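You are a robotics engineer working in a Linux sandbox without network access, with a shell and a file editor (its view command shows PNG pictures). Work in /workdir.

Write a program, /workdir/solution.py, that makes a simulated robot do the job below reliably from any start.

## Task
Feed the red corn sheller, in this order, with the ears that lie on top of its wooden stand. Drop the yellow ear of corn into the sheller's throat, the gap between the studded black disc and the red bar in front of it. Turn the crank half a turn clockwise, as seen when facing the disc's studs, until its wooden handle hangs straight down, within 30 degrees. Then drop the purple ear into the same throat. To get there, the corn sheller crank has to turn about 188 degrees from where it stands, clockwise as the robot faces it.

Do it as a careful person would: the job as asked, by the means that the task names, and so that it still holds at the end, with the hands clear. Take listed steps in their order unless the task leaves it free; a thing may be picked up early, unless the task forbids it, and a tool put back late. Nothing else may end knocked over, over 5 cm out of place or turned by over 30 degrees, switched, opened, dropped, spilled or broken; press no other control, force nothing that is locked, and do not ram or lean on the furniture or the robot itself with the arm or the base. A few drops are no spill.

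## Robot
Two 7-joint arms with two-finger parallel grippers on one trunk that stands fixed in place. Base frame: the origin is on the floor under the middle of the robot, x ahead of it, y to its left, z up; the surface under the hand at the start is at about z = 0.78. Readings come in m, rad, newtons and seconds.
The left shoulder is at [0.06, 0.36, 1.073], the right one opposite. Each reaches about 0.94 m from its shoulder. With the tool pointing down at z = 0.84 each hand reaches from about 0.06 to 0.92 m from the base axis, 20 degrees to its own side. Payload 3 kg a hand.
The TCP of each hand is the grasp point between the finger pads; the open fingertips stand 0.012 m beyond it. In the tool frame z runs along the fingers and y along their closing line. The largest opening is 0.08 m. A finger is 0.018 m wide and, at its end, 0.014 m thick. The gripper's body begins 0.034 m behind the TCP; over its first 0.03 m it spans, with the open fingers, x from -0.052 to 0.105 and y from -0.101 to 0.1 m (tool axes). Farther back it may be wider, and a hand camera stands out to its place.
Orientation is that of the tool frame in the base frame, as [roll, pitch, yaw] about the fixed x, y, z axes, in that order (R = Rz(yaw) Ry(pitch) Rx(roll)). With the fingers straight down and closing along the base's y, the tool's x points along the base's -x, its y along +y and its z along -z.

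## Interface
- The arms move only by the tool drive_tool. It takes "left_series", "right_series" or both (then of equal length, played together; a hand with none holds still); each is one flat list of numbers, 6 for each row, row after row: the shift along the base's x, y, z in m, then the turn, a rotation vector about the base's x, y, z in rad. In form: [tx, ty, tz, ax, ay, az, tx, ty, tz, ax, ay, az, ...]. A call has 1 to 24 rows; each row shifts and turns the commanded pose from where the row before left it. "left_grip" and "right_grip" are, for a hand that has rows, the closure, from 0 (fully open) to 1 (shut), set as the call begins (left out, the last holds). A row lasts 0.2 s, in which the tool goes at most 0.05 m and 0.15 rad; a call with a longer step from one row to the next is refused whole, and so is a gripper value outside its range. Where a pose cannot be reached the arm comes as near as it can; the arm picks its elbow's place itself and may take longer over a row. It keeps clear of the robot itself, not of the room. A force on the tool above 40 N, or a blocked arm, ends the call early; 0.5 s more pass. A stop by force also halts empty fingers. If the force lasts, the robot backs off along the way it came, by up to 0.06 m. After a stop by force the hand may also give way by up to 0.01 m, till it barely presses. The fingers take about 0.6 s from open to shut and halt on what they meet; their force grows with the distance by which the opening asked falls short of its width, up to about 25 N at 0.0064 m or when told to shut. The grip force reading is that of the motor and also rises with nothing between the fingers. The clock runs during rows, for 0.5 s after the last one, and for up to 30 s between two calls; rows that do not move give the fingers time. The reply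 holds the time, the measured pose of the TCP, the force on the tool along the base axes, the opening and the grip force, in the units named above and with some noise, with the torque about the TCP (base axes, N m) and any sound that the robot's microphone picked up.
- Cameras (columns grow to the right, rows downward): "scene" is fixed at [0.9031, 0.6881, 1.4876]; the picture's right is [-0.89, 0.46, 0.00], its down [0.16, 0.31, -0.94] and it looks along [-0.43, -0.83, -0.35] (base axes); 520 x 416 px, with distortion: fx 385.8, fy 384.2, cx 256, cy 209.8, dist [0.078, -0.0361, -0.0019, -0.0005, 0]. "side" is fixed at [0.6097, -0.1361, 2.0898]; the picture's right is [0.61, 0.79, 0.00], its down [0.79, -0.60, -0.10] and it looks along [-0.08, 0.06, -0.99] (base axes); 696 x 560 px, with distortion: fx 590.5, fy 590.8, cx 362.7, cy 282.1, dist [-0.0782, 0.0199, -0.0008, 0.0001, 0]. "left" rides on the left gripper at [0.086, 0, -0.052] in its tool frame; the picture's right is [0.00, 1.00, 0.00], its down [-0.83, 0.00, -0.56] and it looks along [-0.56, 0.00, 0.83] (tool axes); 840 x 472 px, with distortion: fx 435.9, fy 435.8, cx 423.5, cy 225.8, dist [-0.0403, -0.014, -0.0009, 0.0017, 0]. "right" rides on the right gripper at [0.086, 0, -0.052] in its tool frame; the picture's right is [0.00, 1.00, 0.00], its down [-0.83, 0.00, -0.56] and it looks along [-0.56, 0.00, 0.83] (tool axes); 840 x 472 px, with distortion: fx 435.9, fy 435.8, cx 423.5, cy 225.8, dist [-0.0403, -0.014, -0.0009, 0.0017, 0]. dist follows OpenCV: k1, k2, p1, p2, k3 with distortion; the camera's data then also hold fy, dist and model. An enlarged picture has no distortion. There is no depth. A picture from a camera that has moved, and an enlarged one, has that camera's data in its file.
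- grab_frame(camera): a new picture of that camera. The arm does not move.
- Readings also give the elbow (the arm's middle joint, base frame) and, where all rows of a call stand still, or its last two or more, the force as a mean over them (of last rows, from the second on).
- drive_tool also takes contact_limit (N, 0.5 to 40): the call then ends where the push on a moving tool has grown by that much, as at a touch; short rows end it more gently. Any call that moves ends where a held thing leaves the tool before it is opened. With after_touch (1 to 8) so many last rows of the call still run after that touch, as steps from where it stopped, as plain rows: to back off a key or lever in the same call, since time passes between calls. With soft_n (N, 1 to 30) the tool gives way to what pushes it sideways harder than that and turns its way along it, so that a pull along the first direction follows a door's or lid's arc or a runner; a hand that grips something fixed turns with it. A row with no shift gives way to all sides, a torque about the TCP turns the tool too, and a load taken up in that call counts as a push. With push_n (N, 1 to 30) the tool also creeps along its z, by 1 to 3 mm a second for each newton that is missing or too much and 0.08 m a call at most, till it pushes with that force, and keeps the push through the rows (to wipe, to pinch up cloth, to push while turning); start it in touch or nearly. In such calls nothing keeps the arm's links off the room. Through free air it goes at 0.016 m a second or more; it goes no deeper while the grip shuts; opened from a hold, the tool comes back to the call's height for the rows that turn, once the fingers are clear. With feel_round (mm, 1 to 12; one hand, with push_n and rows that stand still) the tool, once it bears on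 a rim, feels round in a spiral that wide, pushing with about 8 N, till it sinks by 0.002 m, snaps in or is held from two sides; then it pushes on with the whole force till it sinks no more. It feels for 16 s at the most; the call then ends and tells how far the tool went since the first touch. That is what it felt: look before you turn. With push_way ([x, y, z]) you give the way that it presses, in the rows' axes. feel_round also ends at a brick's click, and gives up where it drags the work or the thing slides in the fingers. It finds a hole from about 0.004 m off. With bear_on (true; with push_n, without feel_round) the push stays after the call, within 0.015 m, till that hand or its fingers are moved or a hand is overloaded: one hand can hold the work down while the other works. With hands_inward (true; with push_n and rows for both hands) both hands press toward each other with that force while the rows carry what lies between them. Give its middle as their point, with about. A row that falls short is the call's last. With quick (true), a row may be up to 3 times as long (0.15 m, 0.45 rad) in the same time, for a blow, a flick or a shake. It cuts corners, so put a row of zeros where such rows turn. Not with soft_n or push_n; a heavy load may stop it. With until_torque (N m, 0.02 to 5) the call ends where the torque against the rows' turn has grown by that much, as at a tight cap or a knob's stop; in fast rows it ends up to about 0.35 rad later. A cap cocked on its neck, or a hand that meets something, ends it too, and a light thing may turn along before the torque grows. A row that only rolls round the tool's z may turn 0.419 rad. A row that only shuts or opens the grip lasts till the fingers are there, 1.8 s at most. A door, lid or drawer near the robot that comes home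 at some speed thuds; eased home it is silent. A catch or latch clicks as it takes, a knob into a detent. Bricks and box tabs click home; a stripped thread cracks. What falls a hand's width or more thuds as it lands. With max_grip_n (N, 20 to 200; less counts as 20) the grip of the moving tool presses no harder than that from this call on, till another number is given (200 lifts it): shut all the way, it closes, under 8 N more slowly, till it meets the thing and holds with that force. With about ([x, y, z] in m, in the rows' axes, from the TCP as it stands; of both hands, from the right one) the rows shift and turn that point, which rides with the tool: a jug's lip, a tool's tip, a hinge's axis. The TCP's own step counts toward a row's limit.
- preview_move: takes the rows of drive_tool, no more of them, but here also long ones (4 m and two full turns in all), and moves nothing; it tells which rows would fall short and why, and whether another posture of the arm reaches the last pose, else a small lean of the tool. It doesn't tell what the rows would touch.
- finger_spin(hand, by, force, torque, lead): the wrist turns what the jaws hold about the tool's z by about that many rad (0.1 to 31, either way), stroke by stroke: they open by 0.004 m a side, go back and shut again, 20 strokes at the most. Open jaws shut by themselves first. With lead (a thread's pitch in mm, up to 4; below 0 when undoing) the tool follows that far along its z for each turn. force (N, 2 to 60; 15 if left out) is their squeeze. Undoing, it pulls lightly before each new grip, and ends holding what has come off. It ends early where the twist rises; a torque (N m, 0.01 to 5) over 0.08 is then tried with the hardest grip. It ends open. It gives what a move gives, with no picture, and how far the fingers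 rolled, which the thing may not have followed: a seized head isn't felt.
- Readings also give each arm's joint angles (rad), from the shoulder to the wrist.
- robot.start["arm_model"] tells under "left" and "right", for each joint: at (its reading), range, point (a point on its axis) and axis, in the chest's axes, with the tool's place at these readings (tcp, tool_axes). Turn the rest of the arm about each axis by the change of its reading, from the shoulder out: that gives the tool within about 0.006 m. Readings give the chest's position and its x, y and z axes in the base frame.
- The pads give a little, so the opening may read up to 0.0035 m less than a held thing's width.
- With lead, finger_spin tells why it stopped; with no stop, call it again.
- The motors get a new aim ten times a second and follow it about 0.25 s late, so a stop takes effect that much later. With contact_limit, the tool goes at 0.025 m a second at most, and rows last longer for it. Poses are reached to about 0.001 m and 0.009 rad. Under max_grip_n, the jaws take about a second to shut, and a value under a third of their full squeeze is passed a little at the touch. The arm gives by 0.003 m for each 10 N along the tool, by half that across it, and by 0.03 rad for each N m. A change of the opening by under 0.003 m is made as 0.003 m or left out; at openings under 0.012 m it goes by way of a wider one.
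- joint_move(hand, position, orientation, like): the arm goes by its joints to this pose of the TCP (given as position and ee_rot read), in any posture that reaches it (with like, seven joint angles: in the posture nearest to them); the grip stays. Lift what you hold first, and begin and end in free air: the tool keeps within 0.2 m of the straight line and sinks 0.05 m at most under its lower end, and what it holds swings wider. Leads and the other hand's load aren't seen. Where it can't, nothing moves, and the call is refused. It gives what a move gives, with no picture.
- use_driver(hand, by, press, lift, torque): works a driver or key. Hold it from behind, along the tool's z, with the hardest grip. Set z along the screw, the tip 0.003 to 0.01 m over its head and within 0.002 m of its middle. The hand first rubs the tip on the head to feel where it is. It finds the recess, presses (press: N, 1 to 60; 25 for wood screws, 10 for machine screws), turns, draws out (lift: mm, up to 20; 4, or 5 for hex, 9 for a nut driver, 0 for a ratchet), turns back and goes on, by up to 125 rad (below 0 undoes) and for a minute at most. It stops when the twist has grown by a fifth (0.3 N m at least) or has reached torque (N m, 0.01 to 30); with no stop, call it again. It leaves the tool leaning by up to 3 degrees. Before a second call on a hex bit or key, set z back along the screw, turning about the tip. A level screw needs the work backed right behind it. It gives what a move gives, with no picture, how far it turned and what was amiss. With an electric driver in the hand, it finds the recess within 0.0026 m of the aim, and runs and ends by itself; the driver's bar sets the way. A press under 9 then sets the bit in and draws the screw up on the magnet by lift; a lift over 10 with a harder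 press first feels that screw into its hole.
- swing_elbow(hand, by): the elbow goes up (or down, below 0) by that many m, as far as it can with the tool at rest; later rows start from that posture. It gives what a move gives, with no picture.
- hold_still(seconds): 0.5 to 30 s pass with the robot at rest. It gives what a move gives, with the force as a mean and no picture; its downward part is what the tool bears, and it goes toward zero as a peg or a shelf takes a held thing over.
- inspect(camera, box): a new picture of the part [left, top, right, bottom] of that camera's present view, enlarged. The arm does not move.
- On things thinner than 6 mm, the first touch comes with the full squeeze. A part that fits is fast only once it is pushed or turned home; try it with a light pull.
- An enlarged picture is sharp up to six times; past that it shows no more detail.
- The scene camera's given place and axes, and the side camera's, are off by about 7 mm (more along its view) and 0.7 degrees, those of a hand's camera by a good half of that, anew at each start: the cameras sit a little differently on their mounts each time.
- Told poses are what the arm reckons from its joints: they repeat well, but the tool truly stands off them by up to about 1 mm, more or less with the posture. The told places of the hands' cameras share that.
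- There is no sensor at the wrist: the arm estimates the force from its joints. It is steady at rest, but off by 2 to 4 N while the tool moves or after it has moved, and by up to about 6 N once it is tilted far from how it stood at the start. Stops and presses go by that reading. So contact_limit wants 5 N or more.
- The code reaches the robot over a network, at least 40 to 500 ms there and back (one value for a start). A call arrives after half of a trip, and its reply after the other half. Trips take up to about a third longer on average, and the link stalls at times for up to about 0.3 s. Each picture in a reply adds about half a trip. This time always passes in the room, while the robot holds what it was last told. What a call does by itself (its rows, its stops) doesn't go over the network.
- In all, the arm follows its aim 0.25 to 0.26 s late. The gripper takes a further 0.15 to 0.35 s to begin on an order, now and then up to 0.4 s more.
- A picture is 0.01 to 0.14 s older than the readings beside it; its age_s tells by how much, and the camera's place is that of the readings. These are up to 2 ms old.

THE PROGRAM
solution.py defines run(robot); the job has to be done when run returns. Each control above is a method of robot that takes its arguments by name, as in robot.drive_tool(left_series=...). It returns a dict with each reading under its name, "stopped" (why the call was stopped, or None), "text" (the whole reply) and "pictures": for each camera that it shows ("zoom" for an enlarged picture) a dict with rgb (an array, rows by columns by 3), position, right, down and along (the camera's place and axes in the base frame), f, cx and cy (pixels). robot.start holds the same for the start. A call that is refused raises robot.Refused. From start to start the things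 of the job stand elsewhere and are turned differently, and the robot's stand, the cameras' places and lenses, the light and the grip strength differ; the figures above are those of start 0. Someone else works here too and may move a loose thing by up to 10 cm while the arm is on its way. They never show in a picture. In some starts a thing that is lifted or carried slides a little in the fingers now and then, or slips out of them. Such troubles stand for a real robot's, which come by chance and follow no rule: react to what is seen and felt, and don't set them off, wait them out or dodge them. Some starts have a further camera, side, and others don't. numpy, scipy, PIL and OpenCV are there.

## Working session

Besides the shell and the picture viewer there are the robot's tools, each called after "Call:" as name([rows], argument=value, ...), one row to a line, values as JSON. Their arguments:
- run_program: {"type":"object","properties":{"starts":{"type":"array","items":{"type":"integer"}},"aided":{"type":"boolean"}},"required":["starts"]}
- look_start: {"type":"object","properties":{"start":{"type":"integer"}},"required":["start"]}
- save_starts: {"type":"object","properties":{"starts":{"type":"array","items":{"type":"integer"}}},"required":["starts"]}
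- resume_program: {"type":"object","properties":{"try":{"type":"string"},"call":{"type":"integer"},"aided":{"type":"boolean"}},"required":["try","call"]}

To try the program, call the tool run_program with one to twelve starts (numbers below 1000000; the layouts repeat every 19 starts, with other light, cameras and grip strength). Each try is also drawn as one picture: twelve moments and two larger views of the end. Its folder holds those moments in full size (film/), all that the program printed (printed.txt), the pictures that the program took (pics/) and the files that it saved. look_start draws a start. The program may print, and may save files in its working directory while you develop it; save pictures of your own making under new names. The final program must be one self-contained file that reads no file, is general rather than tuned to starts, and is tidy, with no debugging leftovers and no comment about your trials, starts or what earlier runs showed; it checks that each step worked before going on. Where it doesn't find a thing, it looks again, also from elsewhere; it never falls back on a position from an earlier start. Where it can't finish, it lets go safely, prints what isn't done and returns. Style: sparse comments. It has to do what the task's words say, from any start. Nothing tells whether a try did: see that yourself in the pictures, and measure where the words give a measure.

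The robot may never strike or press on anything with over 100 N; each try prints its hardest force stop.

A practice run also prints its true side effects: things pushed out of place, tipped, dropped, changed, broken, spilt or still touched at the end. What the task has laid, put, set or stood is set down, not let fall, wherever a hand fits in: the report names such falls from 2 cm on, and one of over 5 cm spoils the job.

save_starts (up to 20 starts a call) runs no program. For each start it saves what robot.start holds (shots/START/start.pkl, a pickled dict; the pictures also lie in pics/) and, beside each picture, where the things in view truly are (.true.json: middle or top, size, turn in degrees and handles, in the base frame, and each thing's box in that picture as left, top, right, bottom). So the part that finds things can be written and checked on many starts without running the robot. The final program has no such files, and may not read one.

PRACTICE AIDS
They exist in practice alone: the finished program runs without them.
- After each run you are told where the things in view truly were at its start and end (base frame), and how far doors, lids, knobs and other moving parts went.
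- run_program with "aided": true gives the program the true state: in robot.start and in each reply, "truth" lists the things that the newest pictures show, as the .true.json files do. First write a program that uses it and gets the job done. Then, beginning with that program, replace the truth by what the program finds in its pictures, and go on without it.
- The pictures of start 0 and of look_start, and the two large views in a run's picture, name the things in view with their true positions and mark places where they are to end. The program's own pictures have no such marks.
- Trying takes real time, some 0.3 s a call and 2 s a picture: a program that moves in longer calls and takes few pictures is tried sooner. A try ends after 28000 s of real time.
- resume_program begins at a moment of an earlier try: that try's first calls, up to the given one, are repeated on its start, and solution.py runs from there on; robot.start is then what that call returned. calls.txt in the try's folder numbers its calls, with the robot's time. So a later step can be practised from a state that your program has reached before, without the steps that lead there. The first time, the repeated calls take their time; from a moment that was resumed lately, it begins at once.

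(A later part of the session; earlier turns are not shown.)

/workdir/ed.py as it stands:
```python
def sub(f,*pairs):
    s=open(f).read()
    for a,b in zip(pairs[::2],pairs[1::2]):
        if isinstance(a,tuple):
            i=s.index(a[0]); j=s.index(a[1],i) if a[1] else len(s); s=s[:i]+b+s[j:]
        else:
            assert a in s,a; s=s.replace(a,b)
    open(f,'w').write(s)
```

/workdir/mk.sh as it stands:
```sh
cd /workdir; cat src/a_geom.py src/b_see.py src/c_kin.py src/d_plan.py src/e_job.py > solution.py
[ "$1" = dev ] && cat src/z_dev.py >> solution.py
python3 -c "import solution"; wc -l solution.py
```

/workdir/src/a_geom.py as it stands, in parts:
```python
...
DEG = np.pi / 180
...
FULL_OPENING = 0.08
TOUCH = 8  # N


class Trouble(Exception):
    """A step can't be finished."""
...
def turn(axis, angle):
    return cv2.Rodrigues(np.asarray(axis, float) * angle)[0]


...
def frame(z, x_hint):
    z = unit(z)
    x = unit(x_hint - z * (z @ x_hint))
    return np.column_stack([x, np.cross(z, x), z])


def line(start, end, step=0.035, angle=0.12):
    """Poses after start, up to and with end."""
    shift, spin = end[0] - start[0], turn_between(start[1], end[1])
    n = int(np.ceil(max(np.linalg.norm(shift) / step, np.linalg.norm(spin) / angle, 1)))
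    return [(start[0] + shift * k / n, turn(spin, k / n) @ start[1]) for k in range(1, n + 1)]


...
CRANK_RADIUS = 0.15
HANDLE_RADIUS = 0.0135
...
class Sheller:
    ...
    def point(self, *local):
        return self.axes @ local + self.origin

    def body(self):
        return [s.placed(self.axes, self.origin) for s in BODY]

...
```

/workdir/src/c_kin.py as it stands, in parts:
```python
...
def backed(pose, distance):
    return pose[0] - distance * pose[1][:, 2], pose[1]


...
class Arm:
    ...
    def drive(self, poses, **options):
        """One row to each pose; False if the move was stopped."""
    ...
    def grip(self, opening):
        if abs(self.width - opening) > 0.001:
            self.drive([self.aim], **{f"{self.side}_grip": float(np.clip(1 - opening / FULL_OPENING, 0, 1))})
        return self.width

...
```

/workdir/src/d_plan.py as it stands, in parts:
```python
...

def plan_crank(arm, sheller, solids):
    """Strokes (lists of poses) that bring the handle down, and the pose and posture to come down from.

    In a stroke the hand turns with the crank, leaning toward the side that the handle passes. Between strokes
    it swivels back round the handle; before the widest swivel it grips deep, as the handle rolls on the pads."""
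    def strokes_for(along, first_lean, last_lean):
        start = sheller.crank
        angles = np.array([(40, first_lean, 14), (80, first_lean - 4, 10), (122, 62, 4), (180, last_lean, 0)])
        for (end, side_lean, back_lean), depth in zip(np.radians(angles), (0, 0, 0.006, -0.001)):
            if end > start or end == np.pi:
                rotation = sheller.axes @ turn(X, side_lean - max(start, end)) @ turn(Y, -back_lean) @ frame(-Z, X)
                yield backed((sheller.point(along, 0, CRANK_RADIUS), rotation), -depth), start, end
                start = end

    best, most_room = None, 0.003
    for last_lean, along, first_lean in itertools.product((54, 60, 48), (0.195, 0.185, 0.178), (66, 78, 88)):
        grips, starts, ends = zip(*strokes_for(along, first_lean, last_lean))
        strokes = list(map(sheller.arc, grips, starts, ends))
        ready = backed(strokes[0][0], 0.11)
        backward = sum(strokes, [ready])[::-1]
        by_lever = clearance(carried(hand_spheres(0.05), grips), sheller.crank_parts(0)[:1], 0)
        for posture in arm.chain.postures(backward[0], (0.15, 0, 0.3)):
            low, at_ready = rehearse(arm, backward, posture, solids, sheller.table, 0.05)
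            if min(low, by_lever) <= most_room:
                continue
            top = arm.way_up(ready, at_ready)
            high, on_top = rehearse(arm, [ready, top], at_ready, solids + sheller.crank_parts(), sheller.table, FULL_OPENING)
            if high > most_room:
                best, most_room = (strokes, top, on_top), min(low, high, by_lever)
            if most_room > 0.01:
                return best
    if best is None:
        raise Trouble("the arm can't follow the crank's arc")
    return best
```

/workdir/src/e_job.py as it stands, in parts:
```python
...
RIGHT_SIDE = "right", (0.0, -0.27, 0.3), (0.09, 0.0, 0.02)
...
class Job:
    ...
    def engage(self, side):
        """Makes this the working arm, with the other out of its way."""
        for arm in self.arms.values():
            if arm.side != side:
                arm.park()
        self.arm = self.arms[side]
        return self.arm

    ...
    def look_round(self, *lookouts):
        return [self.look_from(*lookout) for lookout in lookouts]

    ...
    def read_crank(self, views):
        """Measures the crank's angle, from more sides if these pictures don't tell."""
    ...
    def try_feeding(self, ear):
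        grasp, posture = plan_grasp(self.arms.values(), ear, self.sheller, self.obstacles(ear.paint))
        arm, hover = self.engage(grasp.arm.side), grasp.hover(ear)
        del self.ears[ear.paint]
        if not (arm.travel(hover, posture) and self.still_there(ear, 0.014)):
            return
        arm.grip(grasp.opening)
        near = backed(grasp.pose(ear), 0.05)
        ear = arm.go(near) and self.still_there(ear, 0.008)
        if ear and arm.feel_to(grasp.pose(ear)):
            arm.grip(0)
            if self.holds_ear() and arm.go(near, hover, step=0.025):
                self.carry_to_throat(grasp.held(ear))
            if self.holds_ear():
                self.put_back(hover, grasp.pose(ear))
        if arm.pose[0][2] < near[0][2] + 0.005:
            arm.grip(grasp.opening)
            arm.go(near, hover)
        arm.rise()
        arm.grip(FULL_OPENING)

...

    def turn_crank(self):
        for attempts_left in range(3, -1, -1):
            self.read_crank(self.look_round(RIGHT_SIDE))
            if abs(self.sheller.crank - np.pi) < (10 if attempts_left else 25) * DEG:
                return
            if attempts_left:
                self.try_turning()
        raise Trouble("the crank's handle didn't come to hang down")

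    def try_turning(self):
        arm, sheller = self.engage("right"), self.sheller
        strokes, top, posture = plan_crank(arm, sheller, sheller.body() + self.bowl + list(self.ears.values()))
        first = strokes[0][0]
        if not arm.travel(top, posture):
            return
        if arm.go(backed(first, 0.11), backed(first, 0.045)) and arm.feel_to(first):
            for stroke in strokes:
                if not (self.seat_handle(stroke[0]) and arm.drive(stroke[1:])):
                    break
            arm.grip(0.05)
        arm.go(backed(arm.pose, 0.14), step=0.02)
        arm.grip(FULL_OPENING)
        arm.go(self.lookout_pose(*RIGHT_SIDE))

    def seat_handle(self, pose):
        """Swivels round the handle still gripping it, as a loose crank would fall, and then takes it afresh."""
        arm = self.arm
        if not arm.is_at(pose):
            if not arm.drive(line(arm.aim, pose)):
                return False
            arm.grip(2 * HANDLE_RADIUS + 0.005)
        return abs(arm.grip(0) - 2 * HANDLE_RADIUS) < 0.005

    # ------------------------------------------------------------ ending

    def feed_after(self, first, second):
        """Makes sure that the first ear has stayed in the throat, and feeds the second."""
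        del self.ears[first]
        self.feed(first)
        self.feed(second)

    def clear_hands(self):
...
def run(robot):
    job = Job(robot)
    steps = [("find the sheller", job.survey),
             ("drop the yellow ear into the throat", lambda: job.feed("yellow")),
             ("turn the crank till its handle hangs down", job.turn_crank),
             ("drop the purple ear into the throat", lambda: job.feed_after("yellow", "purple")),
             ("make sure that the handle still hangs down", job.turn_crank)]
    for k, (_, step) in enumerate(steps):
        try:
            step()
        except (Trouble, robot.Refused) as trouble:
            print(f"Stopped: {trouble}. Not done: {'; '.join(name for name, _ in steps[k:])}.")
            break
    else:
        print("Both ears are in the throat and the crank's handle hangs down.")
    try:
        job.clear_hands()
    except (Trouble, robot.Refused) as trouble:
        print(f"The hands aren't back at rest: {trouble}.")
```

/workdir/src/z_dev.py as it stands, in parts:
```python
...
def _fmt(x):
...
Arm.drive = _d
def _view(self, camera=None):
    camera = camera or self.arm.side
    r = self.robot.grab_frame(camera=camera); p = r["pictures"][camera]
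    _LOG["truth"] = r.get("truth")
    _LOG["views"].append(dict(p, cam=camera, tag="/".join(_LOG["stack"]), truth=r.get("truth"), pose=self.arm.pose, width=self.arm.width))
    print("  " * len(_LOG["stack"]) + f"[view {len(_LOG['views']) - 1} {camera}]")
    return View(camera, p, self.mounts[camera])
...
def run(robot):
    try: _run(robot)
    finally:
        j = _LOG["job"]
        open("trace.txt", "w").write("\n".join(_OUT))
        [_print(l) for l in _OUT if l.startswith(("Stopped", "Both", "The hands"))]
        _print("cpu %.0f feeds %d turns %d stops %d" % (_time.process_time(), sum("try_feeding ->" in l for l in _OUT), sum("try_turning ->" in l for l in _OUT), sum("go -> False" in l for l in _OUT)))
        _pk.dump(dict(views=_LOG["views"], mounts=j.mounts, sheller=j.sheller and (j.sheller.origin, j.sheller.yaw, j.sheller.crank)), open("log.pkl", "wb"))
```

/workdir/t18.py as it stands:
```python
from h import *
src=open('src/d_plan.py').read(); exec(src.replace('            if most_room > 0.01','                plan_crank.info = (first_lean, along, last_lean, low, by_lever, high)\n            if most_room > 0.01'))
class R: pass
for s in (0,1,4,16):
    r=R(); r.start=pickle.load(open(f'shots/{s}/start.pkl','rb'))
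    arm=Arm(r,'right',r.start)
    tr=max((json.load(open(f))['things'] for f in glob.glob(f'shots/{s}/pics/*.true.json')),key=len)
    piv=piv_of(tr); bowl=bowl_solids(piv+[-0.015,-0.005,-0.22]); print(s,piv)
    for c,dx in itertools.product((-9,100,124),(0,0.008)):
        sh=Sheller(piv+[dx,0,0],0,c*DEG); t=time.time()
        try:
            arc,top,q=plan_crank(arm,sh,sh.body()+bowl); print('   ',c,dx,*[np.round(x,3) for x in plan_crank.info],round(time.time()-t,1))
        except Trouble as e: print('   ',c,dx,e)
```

```bash
cd /workdir && for d in runs/013_start* runs/012_start*; do echo == $d; sed -n '/find_ear/,$p' $d/trace.txt | grep -E ' arc ' | cut -c1-170 | tail -4; done 2>/dev/null | head -120
```

```text
== runs/013_start25
== runs/013_start26
      arc right t=191.2 P([ 0.194 -0.149  0.029],z[ 0.095  0.428 -0.899],x[ 0.996 -0.04   0.086]) w=0.0267 F=[-0.6  0.7 -0.1]  
      arc right t=194.0 P([ 0.194 -0.136 -0.067],z[ 0.09   0.879 -0.468],x[ 0.996 -0.08   0.042]) w=0.0267 F=[-0.8  4.1 -0.7]  
      arc right t=197.1 P([ 0.194 -0.133 -0.064],z[ 0.004 -0.154 -0.988],x[1.    0.    0.004]) w=0.0267 F=[-2.5  3.7  2. ]  
      arc right t=201.0 P([ 0.194 -0.004 -0.147],z[ 0.003  0.807 -0.591],x[ 1.    -0.002  0.002]) w=0.0267 F=[-0.3  2.7  5. ]  
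== runs/013_start27
      arc right t=143.8 P([ 0.194 -0.15   0.031],z[ 0.093  0.432 -0.897],x[ 0.996 -0.04   0.084]) w=0.0268 F=[1.1 3.  6.8]  
      arc right t=146.5 P([ 0.194 -0.139 -0.066],z[ 0.092  0.882 -0.462],x[ 0.996 -0.08   0.045]) w=0.0268 F=[ 2.3 -2.7  8.2]  
      arc right t=149.4 P([ 0.194 -0.132 -0.064],z[ 0.005 -0.135 -0.991],x[1.    0.002 0.005]) w=0.0268 F=[1.9 7.4 4.3]  
      arc right t=153.3 P([ 0.194 -0.01  -0.149],z[ 0.005  0.807 -0.591],x[ 1.    -0.004  0.003]) w=0.0268 F=[-6.3 -9.9  6.5]  
== runs/013_start28
      arc right t=170.4 P([ 0.195 -0.149  0.029],z[ 0.093  0.427 -0.9  ],x[ 0.996 -0.04   0.084]) w=0.0269 F=[0.2 1.5 4.2]  
      arc right t=173.0 P([ 0.195 -0.135 -0.069],z[ 0.086  0.88  -0.468],x[ 0.996 -0.075  0.042]) w=0.0268 F=[ 3.7  1.3 -0.1]  
      arc right t=175.8 P([ 0.195 -0.125 -0.059],z[ 0.007 -0.141 -0.99 ],x[1.    0.003 0.007]) w=0.0235 F=[-0.3 18.1  7.9]  
      arc right t=179.4 P([ 0.194 -0.012 -0.149],z[-0.003  0.769 -0.639],x[ 1.     0.    -0.004]) w=0.0 F=[-1.5 -0.6 -1.1] stopped in row 16 (right hand): the held thing 
== runs/013_start29
      arc right t=90.2 P([ 0.194 -0.15   0.028],z[ 0.083  0.431 -0.899],x[ 0.997 -0.036  0.075]) w=0.0266 F=[-0.3  0.2 -1.7]  
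      arc right t=93.0 P([ 0.194 -0.136 -0.067],z[ 0.082  0.883 -0.462],x[ 0.997 -0.073  0.038]) w=0.0266 F=[ 1.1 -2.5 -3.3]  
      arc right t=96.1 P([ 0.194 -0.133 -0.065],z[-0.    -0.149 -0.989],x[ 1.    -0.002 -0.   ]) w=0.0266 F=[-0.5  4.6  2.3]  
      arc right t=100.2 P([ 0.194 -0.003 -0.145],z[-0.003  0.81  -0.586],x[ 1.     0.002 -0.002]) w=0.0266 F=[ 0.2 -0.1  8.8]  
== runs/013_start30
== runs/013_start31
      arc right t=135.3 P([ 0.195 -0.15   0.029],z[ 0.088  0.426 -0.9  ],x[ 0.996 -0.038  0.08 ]) w=0.0269 F=[1.7 2.4 2.3]  
      arc right t=137.9 P([ 0.195 -0.138 -0.066],z[ 0.086  0.88  -0.468],x[ 0.996 -0.075  0.042]) w=0.0269 F=[1.1 0.8 9.5]  
      arc right t=140.7 P([ 0.195 -0.133 -0.066],z[ 0.004 -0.153 -0.988],x[1.    0.    0.004]) w=0.0269 F=[0.6 5.  2.8]  
      arc right t=144.5 P([ 0.195 -0.009 -0.148],z[ 0.003  0.803 -0.597],x[ 1.    -0.002  0.003]) w=0.0269 F=[-1.4 -8.2  6.8]  
== runs/013_start32
      arc right t=164.6 P([ 0.195 -0.15   0.028],z[ 0.088  0.433 -0.897],x[ 0.996 -0.038  0.08 ]) w=0.0267 F=[-2.2  1.3  1.4]  
      arc right t=167.5 P([ 0.195 -0.136 -0.068],z[ 0.089  0.884 -0.46 ],x[ 0.996 -0.079  0.042]) w=0.0267 F=[ 3.9 -0.1  5.2]  
      arc right t=170.6 P([ 0.195 -0.134 -0.067],z[ 0.004 -0.144 -0.99 ],x[1.    0.    0.004]) w=0.027 F=[-2.3 -2.  -1.1]  
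      arc right t=174.7 P([ 0.195 -0.001 -0.148],z[-0.002  0.814 -0.581],x[1.    0.002 0.   ]) w=0.0267 F=[0.8 0.5 5.1]  
== runs/012_start100
      arc right t=83.0 P([ 0.194 -0.149  0.029],z[ 0.088  0.431 -0.898],x[ 0.996 -0.038  0.08 ]) w=0.0268 F=[-2.6 -1.5  0.8]  
      arc right t=85.7 P([ 0.194 -0.136 -0.067],z[ 0.092  0.881 -0.464],x[ 0.996 -0.082  0.042]) w=0.0268 F=[-1.4  0.3  0.9]  
      arc right t=88.5 P([ 0.195 -0.13  -0.062],z[ 0.007 -0.146 -0.989],x[1.    0.002 0.007]) w=0.0268 F=[1.5 5.7 3.7]  
      arc right t=92.4 P([ 0.194 -0.004 -0.145],z[ 0.004  0.809 -0.588],x[ 1.    -0.003  0.002]) w=0.0268 F=[ 0.2 -2.4 14.4]  
== runs/012_start1032
      arc right t=89.2 P([ 0.195 -0.149  0.029],z[ 0.093  0.426 -0.9  ],x[ 0.996 -0.04   0.084]) w=0.0269 F=[0.3 1.3 3.1]  
      arc right t=92.0 P([ 0.195 -0.138 -0.066],z[ 0.09   0.88  -0.466],x[ 0.996 -0.079  0.044]) w=0.0269 F=[-2.6 -1.4  7.5]  
      arc right t=94.9 P([ 0.194 -0.133 -0.065],z[ 0.004 -0.151 -0.989],x[1.    0.    0.004]) w=0.0269 F=[-0.2  5.2  4.5]  
      arc right t=98.8 P([ 0.195 -0.009 -0.149],z[ 0.003  0.805 -0.593],x[ 1.    -0.002  0.002]) w=0.0269 F=[-6.8 -8.6  5.6]  
== runs/012_start131106
      arc right t=86.1 P([ 0.194 -0.149  0.029],z[ 0.091  0.432 -0.897],x[ 0.996 -0.04   0.082]) w=0.0267 F=[-0.5 -0.9  1.9]  
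      arc right t=88.8 P([ 0.194 -0.136 -0.067],z[ 0.088  0.882 -0.462],x[ 0.996 -0.079  0.04 ]) w=0.0267 F=[ 0.2 -2.3  3. ]  
      arc right t=91.7 P([ 0.194 -0.136 -0.065],z[ 0.002 -0.142 -0.99 ],x[ 1.    -0.     0.002]) w=0.0267 F=[-1.2 -4.4  1.7]  
      arc right t=95.5 P([ 0.194 -0.002 -0.15 ],z[ 0.002  0.813 -0.582],x[ 1.    -0.001  0.002]) w=0.0267 F=[ 2.7 -2.3 -1.2]  
== runs/012_start20444
      arc right t=86.8 P([ 0.195 -0.151  0.031],z[ 0.102  0.434 -0.895],x[ 0.995 -0.044  0.092]) w=0.0269 F=[ 3.6 -0.2  6.7]  
      arc right t=89.6 P([ 0.196 -0.138 -0.067],z[ 0.093  0.883 -0.46 ],x[ 0.996 -0.082  0.045]) w=0.0268 F=[9.4 1.1 3.3]  
      arc right t=92.6 P([ 0.196 -0.132 -0.061],z[ 0.01  -0.142 -0.99 ],x[1.    0.002 0.01 ]) w=0.0268 F=[-0.2  8.8  4.6]  
      arc right t=96.5 P([ 0.196 -0.006 -0.144],z[ 0.011  0.809 -0.588],x[ 1.    -0.007  0.009]) w=0.0268 F=[ 2.2 -1.9 13.5]  
== runs/012_start211
      arc right t=80.6 P([ 0.195 -0.149  0.031],z[ 0.091  0.437 -0.895],x[ 0.996 -0.04   0.082]) w=0.0269 F=[ 2.6 -1.5  3.9]  
      arc right t=83.2 P([ 0.196 -0.137 -0.068],z[ 0.087  0.882 -0.462],x[ 0.996 -0.077  0.04 ]) w=0.0268 F=[ 3.3 -2.8 -0.4]  
      arc right t=86.0 P([ 0.195 -0.134 -0.064],z[ 0.002 -0.137 -0.991],x[1.    0.    0.002]) w=0.0268 F=[-2.1  0.6  0.2]  
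      arc right t=89.8 P([ 0.196 -0.004 -0.151],z[ 0.003  0.818 -0.575],x[ 1.    -0.001  0.004]) w=0.0266 F=[ 2.  -5.9  1.3]  
== runs/012_start250007
      arc right t=81.7 P([ 0.195 -0.149  0.031],z[ 0.096  0.435 -0.895],x[ 0.995 -0.042  0.087]) w=0.0267 F=[0.3 3.1 7.5]  
      arc right t=84.3 P([ 0.195 -0.138 -0.065],z[ 0.092  0.881 -0.463],x[ 0.996 -0.08   0.046]) w=0.0267 F=[ 0.5 -2.8 10.8]  
      arc right t=87.1 P([ 0.195 -0.13  -0.064],z[ 0.009 -0.137 -0.991],x[1.    0.002 0.009]) w=0.0267 F=[ 0.3 10.   4.5]  
      arc right t=91.0 P([ 0.195 -0.009 -0.147],z[ 0.011  0.804 -0.595],x[ 1.    -0.009  0.007]) w=0.0267 F=[ 1.6 -9.6  7.4]  
== runs/012_start400018
      arc right t=82.5 P([ 0.195 -0.149  0.029],z[ 0.093  0.433 -0.897],x[ 0.996 -0.04   0.084]) w=0.0266 F=[3.1 2.6 5.8]  
      arc right t=85.0 P([ 0.194 -0.137 -0.064],z[ 0.089  0.883 -0.462],x[ 0.996 -0.079  0.042]) w=0.0266 F=[2.9 1.1 8.7]  
      arc right t=88.1 P([ 0.195 -0.135 -0.065],z[ 0.002 -0.149 -0.989],x[ 1.    -0.     0.002]) w=0.0266 F=[ 0.8 -2.   3.8]  
      arc right t=91.8 P([ 0.195 -0.007 -0.148],z[ 0.003  0.809 -0.588],x[ 1.    -0.002  0.002]) w=0.0266 F=[ 0.7 -7.7  3.2]  
== runs/012_start5003
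      arc right t=88.3 P([ 0.195 -0.151  0.029],z[ 0.093  0.435 -0.896],x[ 0.996 -0.04   0.084]) w=0.0269 F=[-0.9  0.  -1.5]  
      arc right t=90.9 P([ 0.195 -0.137 -0.066],z[ 0.089  0.88  -0.466],x[ 0.996 -0.079  0.042]) w=0.0269 F=[-0.8 -1.1 -2.8]  
      arc right t=93.9 P([ 0.195 -0.13  -0.061],z[ 0.009 -0.144 -0.99 ],x[1.    0.002 0.009]) w=0.0269 F=[-0.8  7.   3.9]  
      arc right t=97.8 P([ 0.195 -0.005 -0.142],z[ 0.005  0.809 -0.588],x[ 1.    -0.002  0.005]) w=0.0269 F=[-6.2 -1.   9. ]  
== runs/012_start612349
      arc right t=92.1 P([ 0.194 -0.15   0.028],z[ 0.09   0.424 -0.901],x[ 0.996 -0.038  0.082]) w=0.0267 F=[-1.4  2.2 -1.5]  
      arc right t=94.9 P([ 0.194 -0.137 -0.067],z[ 0.088  0.876 -0.474],x[ 0.996 -0.077  0.042]) w=0.0267 F=[-4.  -3.1 -3.6]  
      arc right t=98.2 P([ 0.195 -0.131 -0.065],z[-0.002 -0.156 -0.988],x[ 1.     0.    -0.002]) w=0.0267 F=[1.1 7.8 0. ]  
      arc right t=102.1 P([ 0.195 -0.004 -0.147],z[-0.006  0.808 -0.589],x[ 1.     0.005 -0.003]) w=0.0267 F=[-4.6  0.   8.5]  
== runs/012_start77715
      arc right t=80.5 P([ 0.195 -0.15   0.03 ],z[ 0.085  0.439 -0.894],x[ 0.996 -0.037  0.077]) w=0.0267 F=[ 2.9 -1.4  2. ]  
      arc right t=83.1 P([ 0.195 -0.137 -0.066],z[ 0.083  0.883 -0.462],x[ 0.997 -0.072  0.042]) w=0.0267 F=[ 0.  -5.9  1.4]  
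      arc right t=85.8 P([ 0.194 -0.138 -0.066],z[ 0.    -0.143 -0.99 ],x[1. 0. 0.]) w=0.0267 F=[ 0.8 -8.9 -3.4]  
      arc right t=89.6 P([ 0.194 -0.003 -0.152],z[-0.006  0.814 -0.58 ],x[ 1.     0.005 -0.004]) w=0.0267 F=[  5.6  -4.3 -10.7]  
== runs/012_start800020
      arc right t=83.3 P([ 0.194 -0.149  0.029],z[ 0.09   0.427 -0.9  ],x[ 0.996 -0.038  0.082]) w=0.027 F=[-0.5 -0.7  2.8]  
      arc right t=86.0 P([ 0.194 -0.137 -0.064],z[ 0.088  0.883 -0.462],x[ 0.996 -0.078  0.042]) w=0.027 F=[-4.7 -2.8  7.8]  
      arc right t=88.8 P([ 0.195 -0.136 -0.066],z[-0.002 -0.148 -0.989],x[ 1.     0.    -0.002]) w=0.0268 F=[-4.8 -4.3  0. ]  
      arc right t=92.7 P([ 0.195 -0.007 -0.15 ],z[ 0.003  0.809 -0.588],x[ 1.    -0.002  0.002]) w=0.0268 F=[-4.2 -8.9 -0.6]  
== runs/012_start999331
      arc right t=83.9 P([ 0.195 -0.151  0.028],z[ 0.088  0.431 -0.898],x[ 0.996 -0.038  0.079]) w=0.0268 F=[ 0.6 -0.5  2.5]  
      arc right t=86.5 P([ 0.195 -0.136 -0.067],z[ 0.085  0.882 -0.464],x[ 0.996 -0.075  0.04 ]) w=0.0266 F=[2.8 2.6 2.3]  
      arc right t=89.2 P([ 0.195 -0.131 -0.062],z[ 0.003 -0.144 -0.99 ],x[1.    0.    0.003]) w=0.0268 F=[-0.6  7.2  8.6]  
      arc right t=93.0 P([ 0.195 -0.004 -0.143],z[-0.002  0.807 -0.59 ],x[1.    0.003 0.   ]) w=0.0268 F=[-0.7 -1.1 16.8]  
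```

```bash
cd /workdir && cat > e.py <<'EOF'
from ed import sub
sub('src/z_dev.py', '''def _view(self, camera=None):''', '''_RAW = []
_take = Arm.take
def _t(self, reply, aim=None):
    before = self.aim
    _take(self, reply, aim)
    _RAW.append(f"t={reply['t']} from {_fmt(before)} to {_fmt(aim) if aim else None} got {_fmt(self.pose)}\\n     {reply['text'][:1500]!r}")
Arm.take = _t
def _view(self, camera=None):''', '''        open("trace.txt", "w").write("\\n".join(_OUT))''', '''        open("trace.txt", "w").write("\\n".join(_OUT)); open("raw.txt", "w").write("\\n".join(_RAW))''')
EOF
python3 e.py && sh mk.sh dev
```

```text
1293 solution.py
```

Call:
run_program(starts=[10], aided=true)

```text
start 10: the program ran to its end; ended at 272 s after 116 calls; force stops 0; side effects: none; picture: runs/015_start10/film.png
truly, at the start (base frame, m): dried corn ear middle [0.332, -0.036, 0.799], turned -7.0 degrees; corn sheller's throat top [0.575, -0.13, 0.985], turned 0.0 degrees; corn sheller crank middle [0.641, -0.127, 1.022], turned to 172.0 degrees (shut 0.0, open 360.0); dried corn ear middle [0.4, 0.139, 0.799], turned -131.0 degrees
truly, at the end (base frame, m): dried corn ear middle [0.581, -0.125, 1.008], turned -89.0 degrees; corn sheller's throat top [0.575, -0.13, 0.985], turned 0.0 degrees; corn sheller crank middle [0.641, -0.131, 0.978], turned to 357.6 degrees (shut 0.0, open 360.0); dried corn ear middle [0.555, -0.144, 1.036], turned 93.0 degrees
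truly, parts that move: corn sheller crank turns from 0 (shut) to 360 (open) degrees: 172 at the start, 172 to 357.6 on the way, 357.6 at the end
Both ears are in the throat and the crank's handle hangs down.
cpu 13 feeds 2 turns 3 stops 0
```

```bash
cd /workdir && grep -A1 -E '^t=(11[0-9]|12[0-6])\.' runs/015_start10/raw.txt | cut -c1-1300
```

```text
t=112.3 from P([ 0.195 -0.146  0.02 ],z[ 0.071  0.341 -0.937],x[ 0.997 -0.028  0.066]) to P([ 0.195 -0.123 -0.082],z[ 0.073  0.881 -0.468],x[ 0.997 -0.066  0.033]) got P([ 0.195 -0.125 -0.08 ],z[ 0.075  0.879 -0.471],x[ 0.997 -0.066  0.035])
     "t: 112.3\nleft_position: [0.3299, 0.4798, 1.3499]\nleft_ee_rot: [-3.14, -0.002, 3.141]\nleft_force: [0.5, -1.7, -1.4]\nleft_moment: [0.24, 0.26, 0.17]\nleft_gripper_width: 0.08\nleft_finger_force: 0.1\nleft_joint angles: [-0.188, -0.696, -0.122, 1.97, -0.082, 1.866, -0.305]\nleft_elbow: [-0.079, 0.3441, 1.3678]\nright_position: [0.7946, -0.2545, 0.9195]\nright_ee_rot: [-2.061, -0.035, -0.066]\nright_force: [-2.2, 0.3, 6.0]\nright_moment: [-0.28, -0.13, -0.26]\nright_gripper_width: 0.0268\nright_finger_force: 23.9\nright_joint angles: [-0.649, 1.058, 0.859, 1.419, 0.447, 0.956, -3.489]\nright_elbow: [0.3379, -0.493, 1.1809]\nright joints allow a turn about the tool's z of: [5.76, -0.698]\nchest position: [-0.0003, 0.0001, 1.073]\nchest axes: [[1.0, 0.0, 0.0002], [0.0, 1.0, 0.0], [-0.0002, 0.0, 1.0]]"
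t=115.3 from P([ 0.195 -0.123 -0.082],z[ 0.073  0.881 -0.468],x[ 0.997 -0.066  0.033]) to P([ 0.194 -0.128 -0.078],z[-0.    -0.07  -0.998],x[ 1.    -0.004  0.   ]) got P([ 0.195 -0.135 -0.086],z[ 0.002 -0.055 -0.999],x[ 1.    -0.007  0.002])
     "t: 115.3\nleft_position: [0.3305, 0.4792, 1.3501]\nleft_ee_rot: [-3.141, -0.003, 3.141]\nleft_force: [0.8, -1.4, -2.4]\nleft_moment: [0.18, 0.26, 0.1]\nleft_gripper_width: 0.08\nleft_finger_force: 0.2\nleft_joint angles: [-0.188, -0.696, -0.122, 1.97, -0.082, 1.866, -0.305]\nleft_elbow: [-0.079, 0.3441, 1.3678]\nright_position: [0.7944, -0.2646, 0.9134]\nright_ee_rot: [3.087, -0.002, -0.007]\nright_force: [1.5, -12.7, -6.9]\nright_moment: [0.61, 0.13, 0.28]\nright_gripper_width: 0.0016\nright_finger_force: 24.3\nright_joint angles: [-0.07, 0.798, 0.298, 1.312, -0.302, 1.08, -2.845]\nright_elbow: [0.3419, -0.355, 1.2371]\nright joints allow a turn about the tool's z of: [5.236, -0.873]\nchest position: [0.0002, -0.0004, 1.073]\nchest axes: [[1.0, 0.0, -0.0003], [0.0, 1.0, 0.0005], [0.0003, -0.0005, 1.0]]"
t=117.3 from P([ 0.194 -0.128 -0.078],z[-0.    -0.07  -0.998],x[ 1.    -0.004  0.   ]) to P([ 0.194 -0.128 -0.078],z[-0.    -0.07  -0.998],x[ 1.    -0.004  0.   ]) got P([ 0.195 -0.135 -0.086],z[ 0.002 -0.056 -0.998],x[ 1.    -0.005  0.002])
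     "t: 117.3\nleft_position: [0.33, 0.48, 1.35]\nleft_ee_rot: [-3.14, -0.002, 3.141]\nleft_force: [0.1, -2.1, -2.7]\nleft_mean force: [0.19, -2.14, -2.63]\nleft_moment: [0.36, 0.18, 0.07]\nleft_gripper_width: 0.08\nleft_finger_force: 0.1\nleft_joint angles: [-0.188, -0.696, -0.122, 1.97, -0.082, 1.866, -0.305]\nleft_elbow: [-0.079, 0.3441, 1.3678]\nright_position: [0.7944, -0.2648, 0.9136]\nright_ee_rot: [3.086, -0.002, -0.005]\nright_force: [1.4, -0.2, 0.4]\nright_mean force: [1.15, 0.16, -0.16]\nright_moment: [-0.1, 0.14, -0.05]\nright_gripper_width: 0.0316\nright_finger_force: 0.1\nright_joint angles: [-0.07, 0.798, 0.298, 1.311, -0.304, 1.08, -2.848]\nright_elbow: [0.3422, -0.3562, 1.237]\nright joints allow a turn about the tool's z of: [5.411, -0.873]\nchest position: [-0.0001, 0.0001, 1.073]\nchest axes: [[1.0, 0.0, 0.0], [0.0, 1.0, 0.0], [0.0, 0.0, 1.0]]"
t=119.0 from P([ 0.194 -0.128 -0.078],z[-0.    -0.07  -0.998],x[ 1.    -0.004  0.   ]) to P([ 0.194 -0.128 -0.078],z[-0.    -0.07  -0.998],x[ 1.    -0.004  0.   ]) got P([ 0.195 -0.135 -0.086],z[ 0.002 -0.053 -0.999],x[ 1.    -0.005  0.002])
     "t: 119.0\nleft_position: [0.33, 0.48, 1.35]\nleft_ee_rot: [-3.14, -0.002, 3.141]\nleft_force: [0.3, -2.1, -2.5]\nleft_mean force: [0.16, -2.1, -2.59]\nleft_moment: [0.36, 0.2, 0.05]\nleft_gripper_width: 0.08\nleft_finger_force: 0.0\nleft_joint angles: [-0.188, -0.696, -0.122, 1.97, -0.082, 1.866, -0.305]\nleft_elbow: [-0.079, 0.3441, 1.3678]\nright_position: [0.7944, -0.2647, 0.9135]\nright_ee_rot: [3.089, -0.002, -0.005]\nright_force: [2.1, 0.0, 1.0]\nright_mean force: [1.56, -0.25, 0.6]\nright_moment: [-0.04, 0.36, -0.05]\nright_gripper_width: 0.0016\nright_finger_force: 24.1\nright_joint angles: [-0.072, 0.798, 0.298, 1.312, -0.302, 1.08, -2.848]\nright_elbow: [0.3422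, -0.3562, 1.237]\nright joints allow a turn about the tool's z of: [5.411, -0.873]\nchest position: [-0.0001, 0.0001, 1.073]\nchest axes: [[1.0, 0.0, 0.0], [0.0, 1.0, 0.0], [0.0, 0.0, 1.0]]"
t=121.2 from P([ 0.194 -0.128 -0.078],z[-0.    -0.07  -0.998],x[ 1.    -0.004  0.   ]) to P([ 0.194 -0.128 -0.078],z[-0.    -0.07  -0.998],x[ 1.    -0.004  0.   ]) got P([ 0.195 -0.135 -0.086],z[ 0.002 -0.053 -0.999],x[ 1.    -0.005  0.002])
     "t: 121.2\nleft_position: [0.33, 0.48, 1.35]\nleft_ee_rot: [-3.14, -0.002, 3.141]\nleft_force: [0.3, -2.1, -2.3]\nleft_mean force: [0.19, -2.09, -2.64]\nleft_moment: [0.34, 0.2, 0.07]\nleft_gripper_width: 0.08\nleft_finger_force: 0.1\nleft_joint angles: [-0.188, -0.696, -0.122, 1.97, -0.082, 1.866, -0.305]\nleft_elbow: [-0.079, 0.3441, 1.3678]\nright_position: [0.7944, -0.2646, 0.9134]\nright_ee_rot: [3.089, -0.002, -0.005]\nright_force: [2.1, -0.5, 0.4]\nright_mean force: [1.93, -0.39, 0.48]\nright_moment: [-0.08, 0.21, -0.03]\nright_gripper_width: 0.05\nright_finger_force: 0.0\nright_joint angles: [-0.072, 0.798, 0.298, 1.312, -0.302, 1.08, -2.848]\nright_elbow: [0.3422, -0.3562, 1.237]\nright joints allow a turn about the tool's z of: [5.411, -0.873]\nchest position: [-0.0001, 0.0001, 1.073]\nchest axes: [[1.0, 0.0, 0.0], [0.0, 1.0, 0.0], [0.0, 0.0, 1.0]]"
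t=123.7 from P([ 0.194 -0.128 -0.078],z[-0.    -0.07  -0.998],x[ 1.    -0.004  0.   ]) to P([ 0.194 -0.128  0.054],z[ 0.002 -0.053 -0.999],x[ 1.    -0.005  0.002]) got P([ 0.195 -0.126  0.055],z[ 0.003 -0.053 -0.999],x[ 1.    -0.005  0.003])
     "t: 123.7\nleft_position: [0.3301, 0.48, 1.35]\nleft_ee_rot: [-3.14, -0.002, 3.141]\nleft_force: [0.5, -2.2, -2.7]\nleft_moment: [0.28, 0.28, 0.04]\nleft_gripper_width: 0.08\nleft_finger_force: 0.0\nleft_joint angles: [-0.188, -0.696, -0.122, 1.97, -0.082, 1.866, -0.305]\nleft_elbow: [-0.079, 0.3441, 1.3678]\nright_position: [0.7946, -0.256, 1.054]\nright_ee_rot: [3.089, -0.003, -0.005]\nright_force: [1.1, -3.2, -0.9]\nright_moment: [0.18, 0.16, 0.02]\nright_gripper_width: 0.05\nright_finger_force: 0.1\nright_joint angles: [-0.054, 0.7, 0.33, 1.117, -0.267, 1.367, -2.878]\nright_elbow: [0.3241, -0.3471, 1.2641]\nright joints allow a turn about the tool's z of: [5.236, -0.873]\nchest position: [0.0, 0.0001, 1.073]\nchest axes: [[1.0, 0.0, -0.0001], [0.0, 1.0, 0.0], [0.0001, 0.0, 1.0]]"
t=125.3 from P([ 0.194 -0.128  0.054],z[ 0.002 -0.053 -0.999],x[ 1.    -0.005  0.002]) to P([ 0.194 -0.128  0.054],z[ 0.002 -0.053 -0.999],x[ 1.    -0.005  0.002]) got P([ 0.195 -0.127  0.055],z[ 0.003 -0.053 -0.999],x[ 1.    -0.005  0.003])
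     "t: 125.3\nleft_position: [0.33, 0.48, 1.35]\nleft_ee_rot: [-3.14, -0.002, 3.141]\nleft_force: [0.4, -2.4, -2.8]\nleft_mean force: [0.39, -2.32, -2.77]\nleft_moment: [0.31, 0.29, 0.03]\nleft_gripper_width: 0.08\nleft_finger_force: 0.1\nleft_joint angles: [-0.188, -0.696, -0.122, 1.97, -0.082, 1.866, -0.305]\nleft_elbow: [-0.079, 0.3441, 1.3678]\nright_position: [0.7947, -0.2563, 1.0543]\nright_ee_rot: [3.089, -0.003, -0.005]\nright_force: [0.8, -3.2, -0.9]\nright_mean force: [0.71, -3.22, -0.97]\nright_moment: [0.19, 0.1, 0.01]\nright_gripper_width: 0.08\nright_finger_force: 0.1\nright_joint angles: [-0.054, 0.7, 0.33, 1.115, -0.267, 1.368, -2.876]\nright_elbow: [0.3241, -0.3471, 1.2641]\nright joints allow a turn about the tool's z of: [5.236, -0.873]\nchest position: [-0.0001, 0.0001, 1.073]\nchest axes: [[1.0, 0.0, 0.0], [0.0, 1.0, 0.0], [0.0, 0.0, 1.0]]"
```

```bash
cd /workdir && cat > e.py <<'EOF'
from ed import sub
sub('src/d_plan.py', ('def plan_crank(', '    best, most_room = None'), '''def plan_crank(arm, sheller, solids):
    """Strokes (lists of poses) that move the handle on, and the pose and posture to come down from.

    In a stroke the hand turns with the crank, leaning toward the side that the handle passes. Between strokes
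    it swivels back round the handle. Low down a swivel would wedge it, so the last stroke takes a grip of its own."""
    def strokes_for(along, first_lean, last_lean):
        start = sheller.crank
        upper = [(40, first_lean, 14), (80, first_lean - 4, 10), (112, 62, 5), (136, 62, 2)]
        for end, side_lean, back_lean in np.radians(upper if start < 118 * DEG else [(180, last_lean, 0)]):
            if end > start or end == np.pi:
                rotation = sheller.axes @ turn(X, side_lean - max(start, end)) @ turn(Y, -back_lean) @ frame(-Z, X)
                yield backed((sheller.point(along, 0, CRANK_RADIUS), rotation), 0.001), start, end
                start = end

''')
sub('src/e_job.py', ('            for stroke in strokes:\n', '            arm.grip(0.05)'), '''            arm.grip(0)
            for stroke in strokes:
                if not (self.holds_handle() and arm.drive(line(arm.aim, stroke[0])) and arm.drive(stroke[1:])):
                    break
''', ('    def seat_handle(', '    # ------------------------------------------------------------ ending'), '''    def holds_handle(self):
        return abs(self.arm.width - 2 * HANDLE_RADIUS) < 0.005

''', 'for attempts_left in range(3, -1, -1):\n            self.read_crank', 'for attempts_left in range(6, -1, -1):\n            self.read_crank')
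EOF
python3 e.py && sh mk.sh dev && sed -i 's/(-9,100,124)/(-9,100,119,134,165,200)/' t18.py && python3 t18.py
```

```text
1288 solution.py
0 [ 0.6  -0.18  1.  ]
    -9 0 66 0.195 54 0.052 0.015 0.097 0.0
    -9 0.008 66 0.195 54 0.052 0.015 0.097 0.0
    100 0 66 0.195 54 0.052 0.024 0.097 0.0
    100 0.008 66 0.195 54 0.052 0.024 0.097 0.0
    119 0 66 0.195 54 0.017 0.018 0.071 0.0
    119 0.008 66 0.195 54 0.017 0.018 0.071 0.0
    134 0 66 0.195 54 0.017 0.018 0.07 0.0
    134 0.008 66 0.195 54 0.017 0.018 0.07 0.0
    165 0 66 0.195 54 0.017 0.018 0.065 0.0
    165 0.008 66 0.195 54 0.017 0.018 0.065 0.0
    200 0 66 0.195 60 0.011 0.008 0.042 0.7
    200 0.008 66 0.195 60 0.011 0.008 0.042 0.7
1 [ 0.6  -0.08  1.  ]
    -9 0 66 0.195 54 0.052 0.015 0.097 0.0
    -9 0.008 66 0.195 54 0.052 0.015 0.097 0.0
    100 0 66 0.195 54 0.052 0.024 0.098 0.0
    100 0.008 66 0.195 54 0.052 0.024 0.098 0.0
    119 0 66 0.195 54 0.017 0.018 0.069 0.0
    119 0.008 66 0.195 54 0.017 0.018 0.069 0.0
    134 0 66 0.195 54 0.017 0.018 0.07 0.0
    134 0.008 66 0.195 54 0.017 0.018 0.068 0.0
    165 0 66 0.195 54 0.017 0.018 0.065 0.0
    165 0.008 66 0.195 54 0.017 0.018 0.065 0.0
    200 0 66 0.195 60 0.011 0.008 0.042 0.7
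    200 0.008 66 0.195 60 0.01 0.008 0.042 0.7
4 [ 0.65 -0.08  1.  ]
    -9 0 78 0.195 54 0.052 0.015 0.094 0.1
    -9 0.008 88 0.195 54 0.052 0.015 0.097 0.2
    100 0 66 0.195 54 0.052 0.024 0.098 0.0
    100 0.008 66 0.195 54 0.052 0.024 0.098 0.0
    119 0 66 0.178 60 0.008 0.013 0.07 0.9
    119 0.008 the arm can't follow the crank's arc
    134 0 66 0.185 54 0.013 0.016 0.063 0.1
    134 0.008 66 0.178 54 0.01 0.012 0.06 0.2
    165 0 66 0.195 54 0.015 0.018 0.064 0.0
    165 0.008 66 0.185 54 0.013 0.016 0.058 0.1
    200 0 the arm can't follow the crank's arc
    200 0.008 the arm can't follow the crank's arc
16 [ 0.65 -0.18  1.  ]
    -9 0 78 0.195 54 0.052 0.015 0.095 0.1
    -9 0.008 78 0.195 54 0.052 0.015 0.095 0.1
    100 0 66 0.195 54 0.052 0.024 0.097 0.0
    100 0.008 66 0.195 54 0.052 0.024 0.097 0.0
    119 0 66 0.185 54 0.011 0.016 0.063 0.1
    119 0.008 66 0.178 54 0.013 0.012 0.06 0.3
    134 0 66 0.195 54 0.011 0.018 0.068 0.0
    134 0.008 66 0.185 54 0.012 0.016 0.062 0.1
    165 0 66 0.195 54 0.011 0.018 0.062 0.0
    165 0.008 66 0.185 54 0.012 0.016 0.058 0.1
    200 0 66 0.178 60 0.005 0.005 0.017 0.7
    200 0.008 the arm can't follow the crank's arc
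```

```bash
cd /workdir && cat > e.py <<'EOF'
from ed import sub
sub('src/d_plan.py', '(112, 62, 5), (136, 62, 2)', '(112, 62, 5), (140, 63, 2)', 'start < 118 * DEG', 'start < 130 * DEG',
'''    if best is None:
        raise Trouble("the arm can't follow the crank's arc")
''', '', 'and the pose and posture to come down from.\n\n    In a', 'and the pose and posture to come down from; or None.\n\n    In a')
sub('src/e_job.py', ('    def turn_crank(self):', '        first = strokes[0][0]'), '''    def turn_crank(self, near_enough):
        solids = self.sheller.body() + self.bowl + list(self.ears.values())
        for attempts_left in range(6, -1, -1):
            self.read_crank(self.look_round(RIGHT_SIDE))
            off = abs(self.sheller.crank - np.pi)
            plan = attempts_left and off > near_enough and plan_crank(self.arms["right"], self.sheller, solids)
            if not plan:
                break
            self.try_turning(*plan)
        if off > HANGING:
            raise Trouble(f"the crank's handle stays {off / DEG:.0f} degrees off straight down")

    def try_turning(self, strokes, top, posture):
''', '        first = strokes[0][0]', '        arm, first = self.engage("right"), strokes[0][0]',
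'hangs down", job.turn_crank),', 'hangs down", lambda: job.turn_crank(10 * DEG)),',
'hangs down", job.turn_crank)]', 'hangs down", lambda: job.turn_crank(HANGING))]')
sub('src/a_geom.py', 'TOUCH = 8  # N\n', 'TOUCH = 8  # N\nHANGING = 25 * DEG  # the handle counts as hanging down within this\n')
EOF
python3 e.py && sh mk.sh dev && sed -n '/def turn_crank/,/- ending/p' src/e_job.py
```

```text
1288 solution.py
    def turn_crank(self, near_enough):
        solids = self.sheller.body() + self.bowl + list(self.ears.values())
        for attempts_left in range(6, -1, -1):
            self.read_crank(self.look_round(RIGHT_SIDE))
            off = abs(self.sheller.crank - np.pi)
            plan = attempts_left and off > near_enough and plan_crank(self.arms["right"], self.sheller, solids)
            if not plan:
                break
            self.try_turning(*plan)
        if off > HANGING:
            raise Trouble(f"the crank's handle stays {off / DEG:.0f} degrees off straight down")

    def try_turning(self, strokes, top, posture):
        arm, first = self.engage("right"), strokes[0][0]
        if not arm.travel(top, posture):
            return
        if arm.go(backed(first, 0.11), backed(first, 0.045)) and arm.feel_to(first):
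            arm.grip(0)
            for stroke in strokes:
                if not (self.holds_handle() and arm.drive(line(arm.aim, stroke[0])) and arm.drive(stroke[1:])):
                    break
            arm.grip(0.05)
        arm.go(backed(arm.pose, 0.14), step=0.02)
        arm.grip(FULL_OPENING)
        arm.go(self.lookout_pose(*RIGHT_SIDE))

    def holds_handle(self):
        return abs(self.arm.width - 2 * HANDLE_RADIUS) < 0.005

    # ------------------------------------------------------------ ending
```

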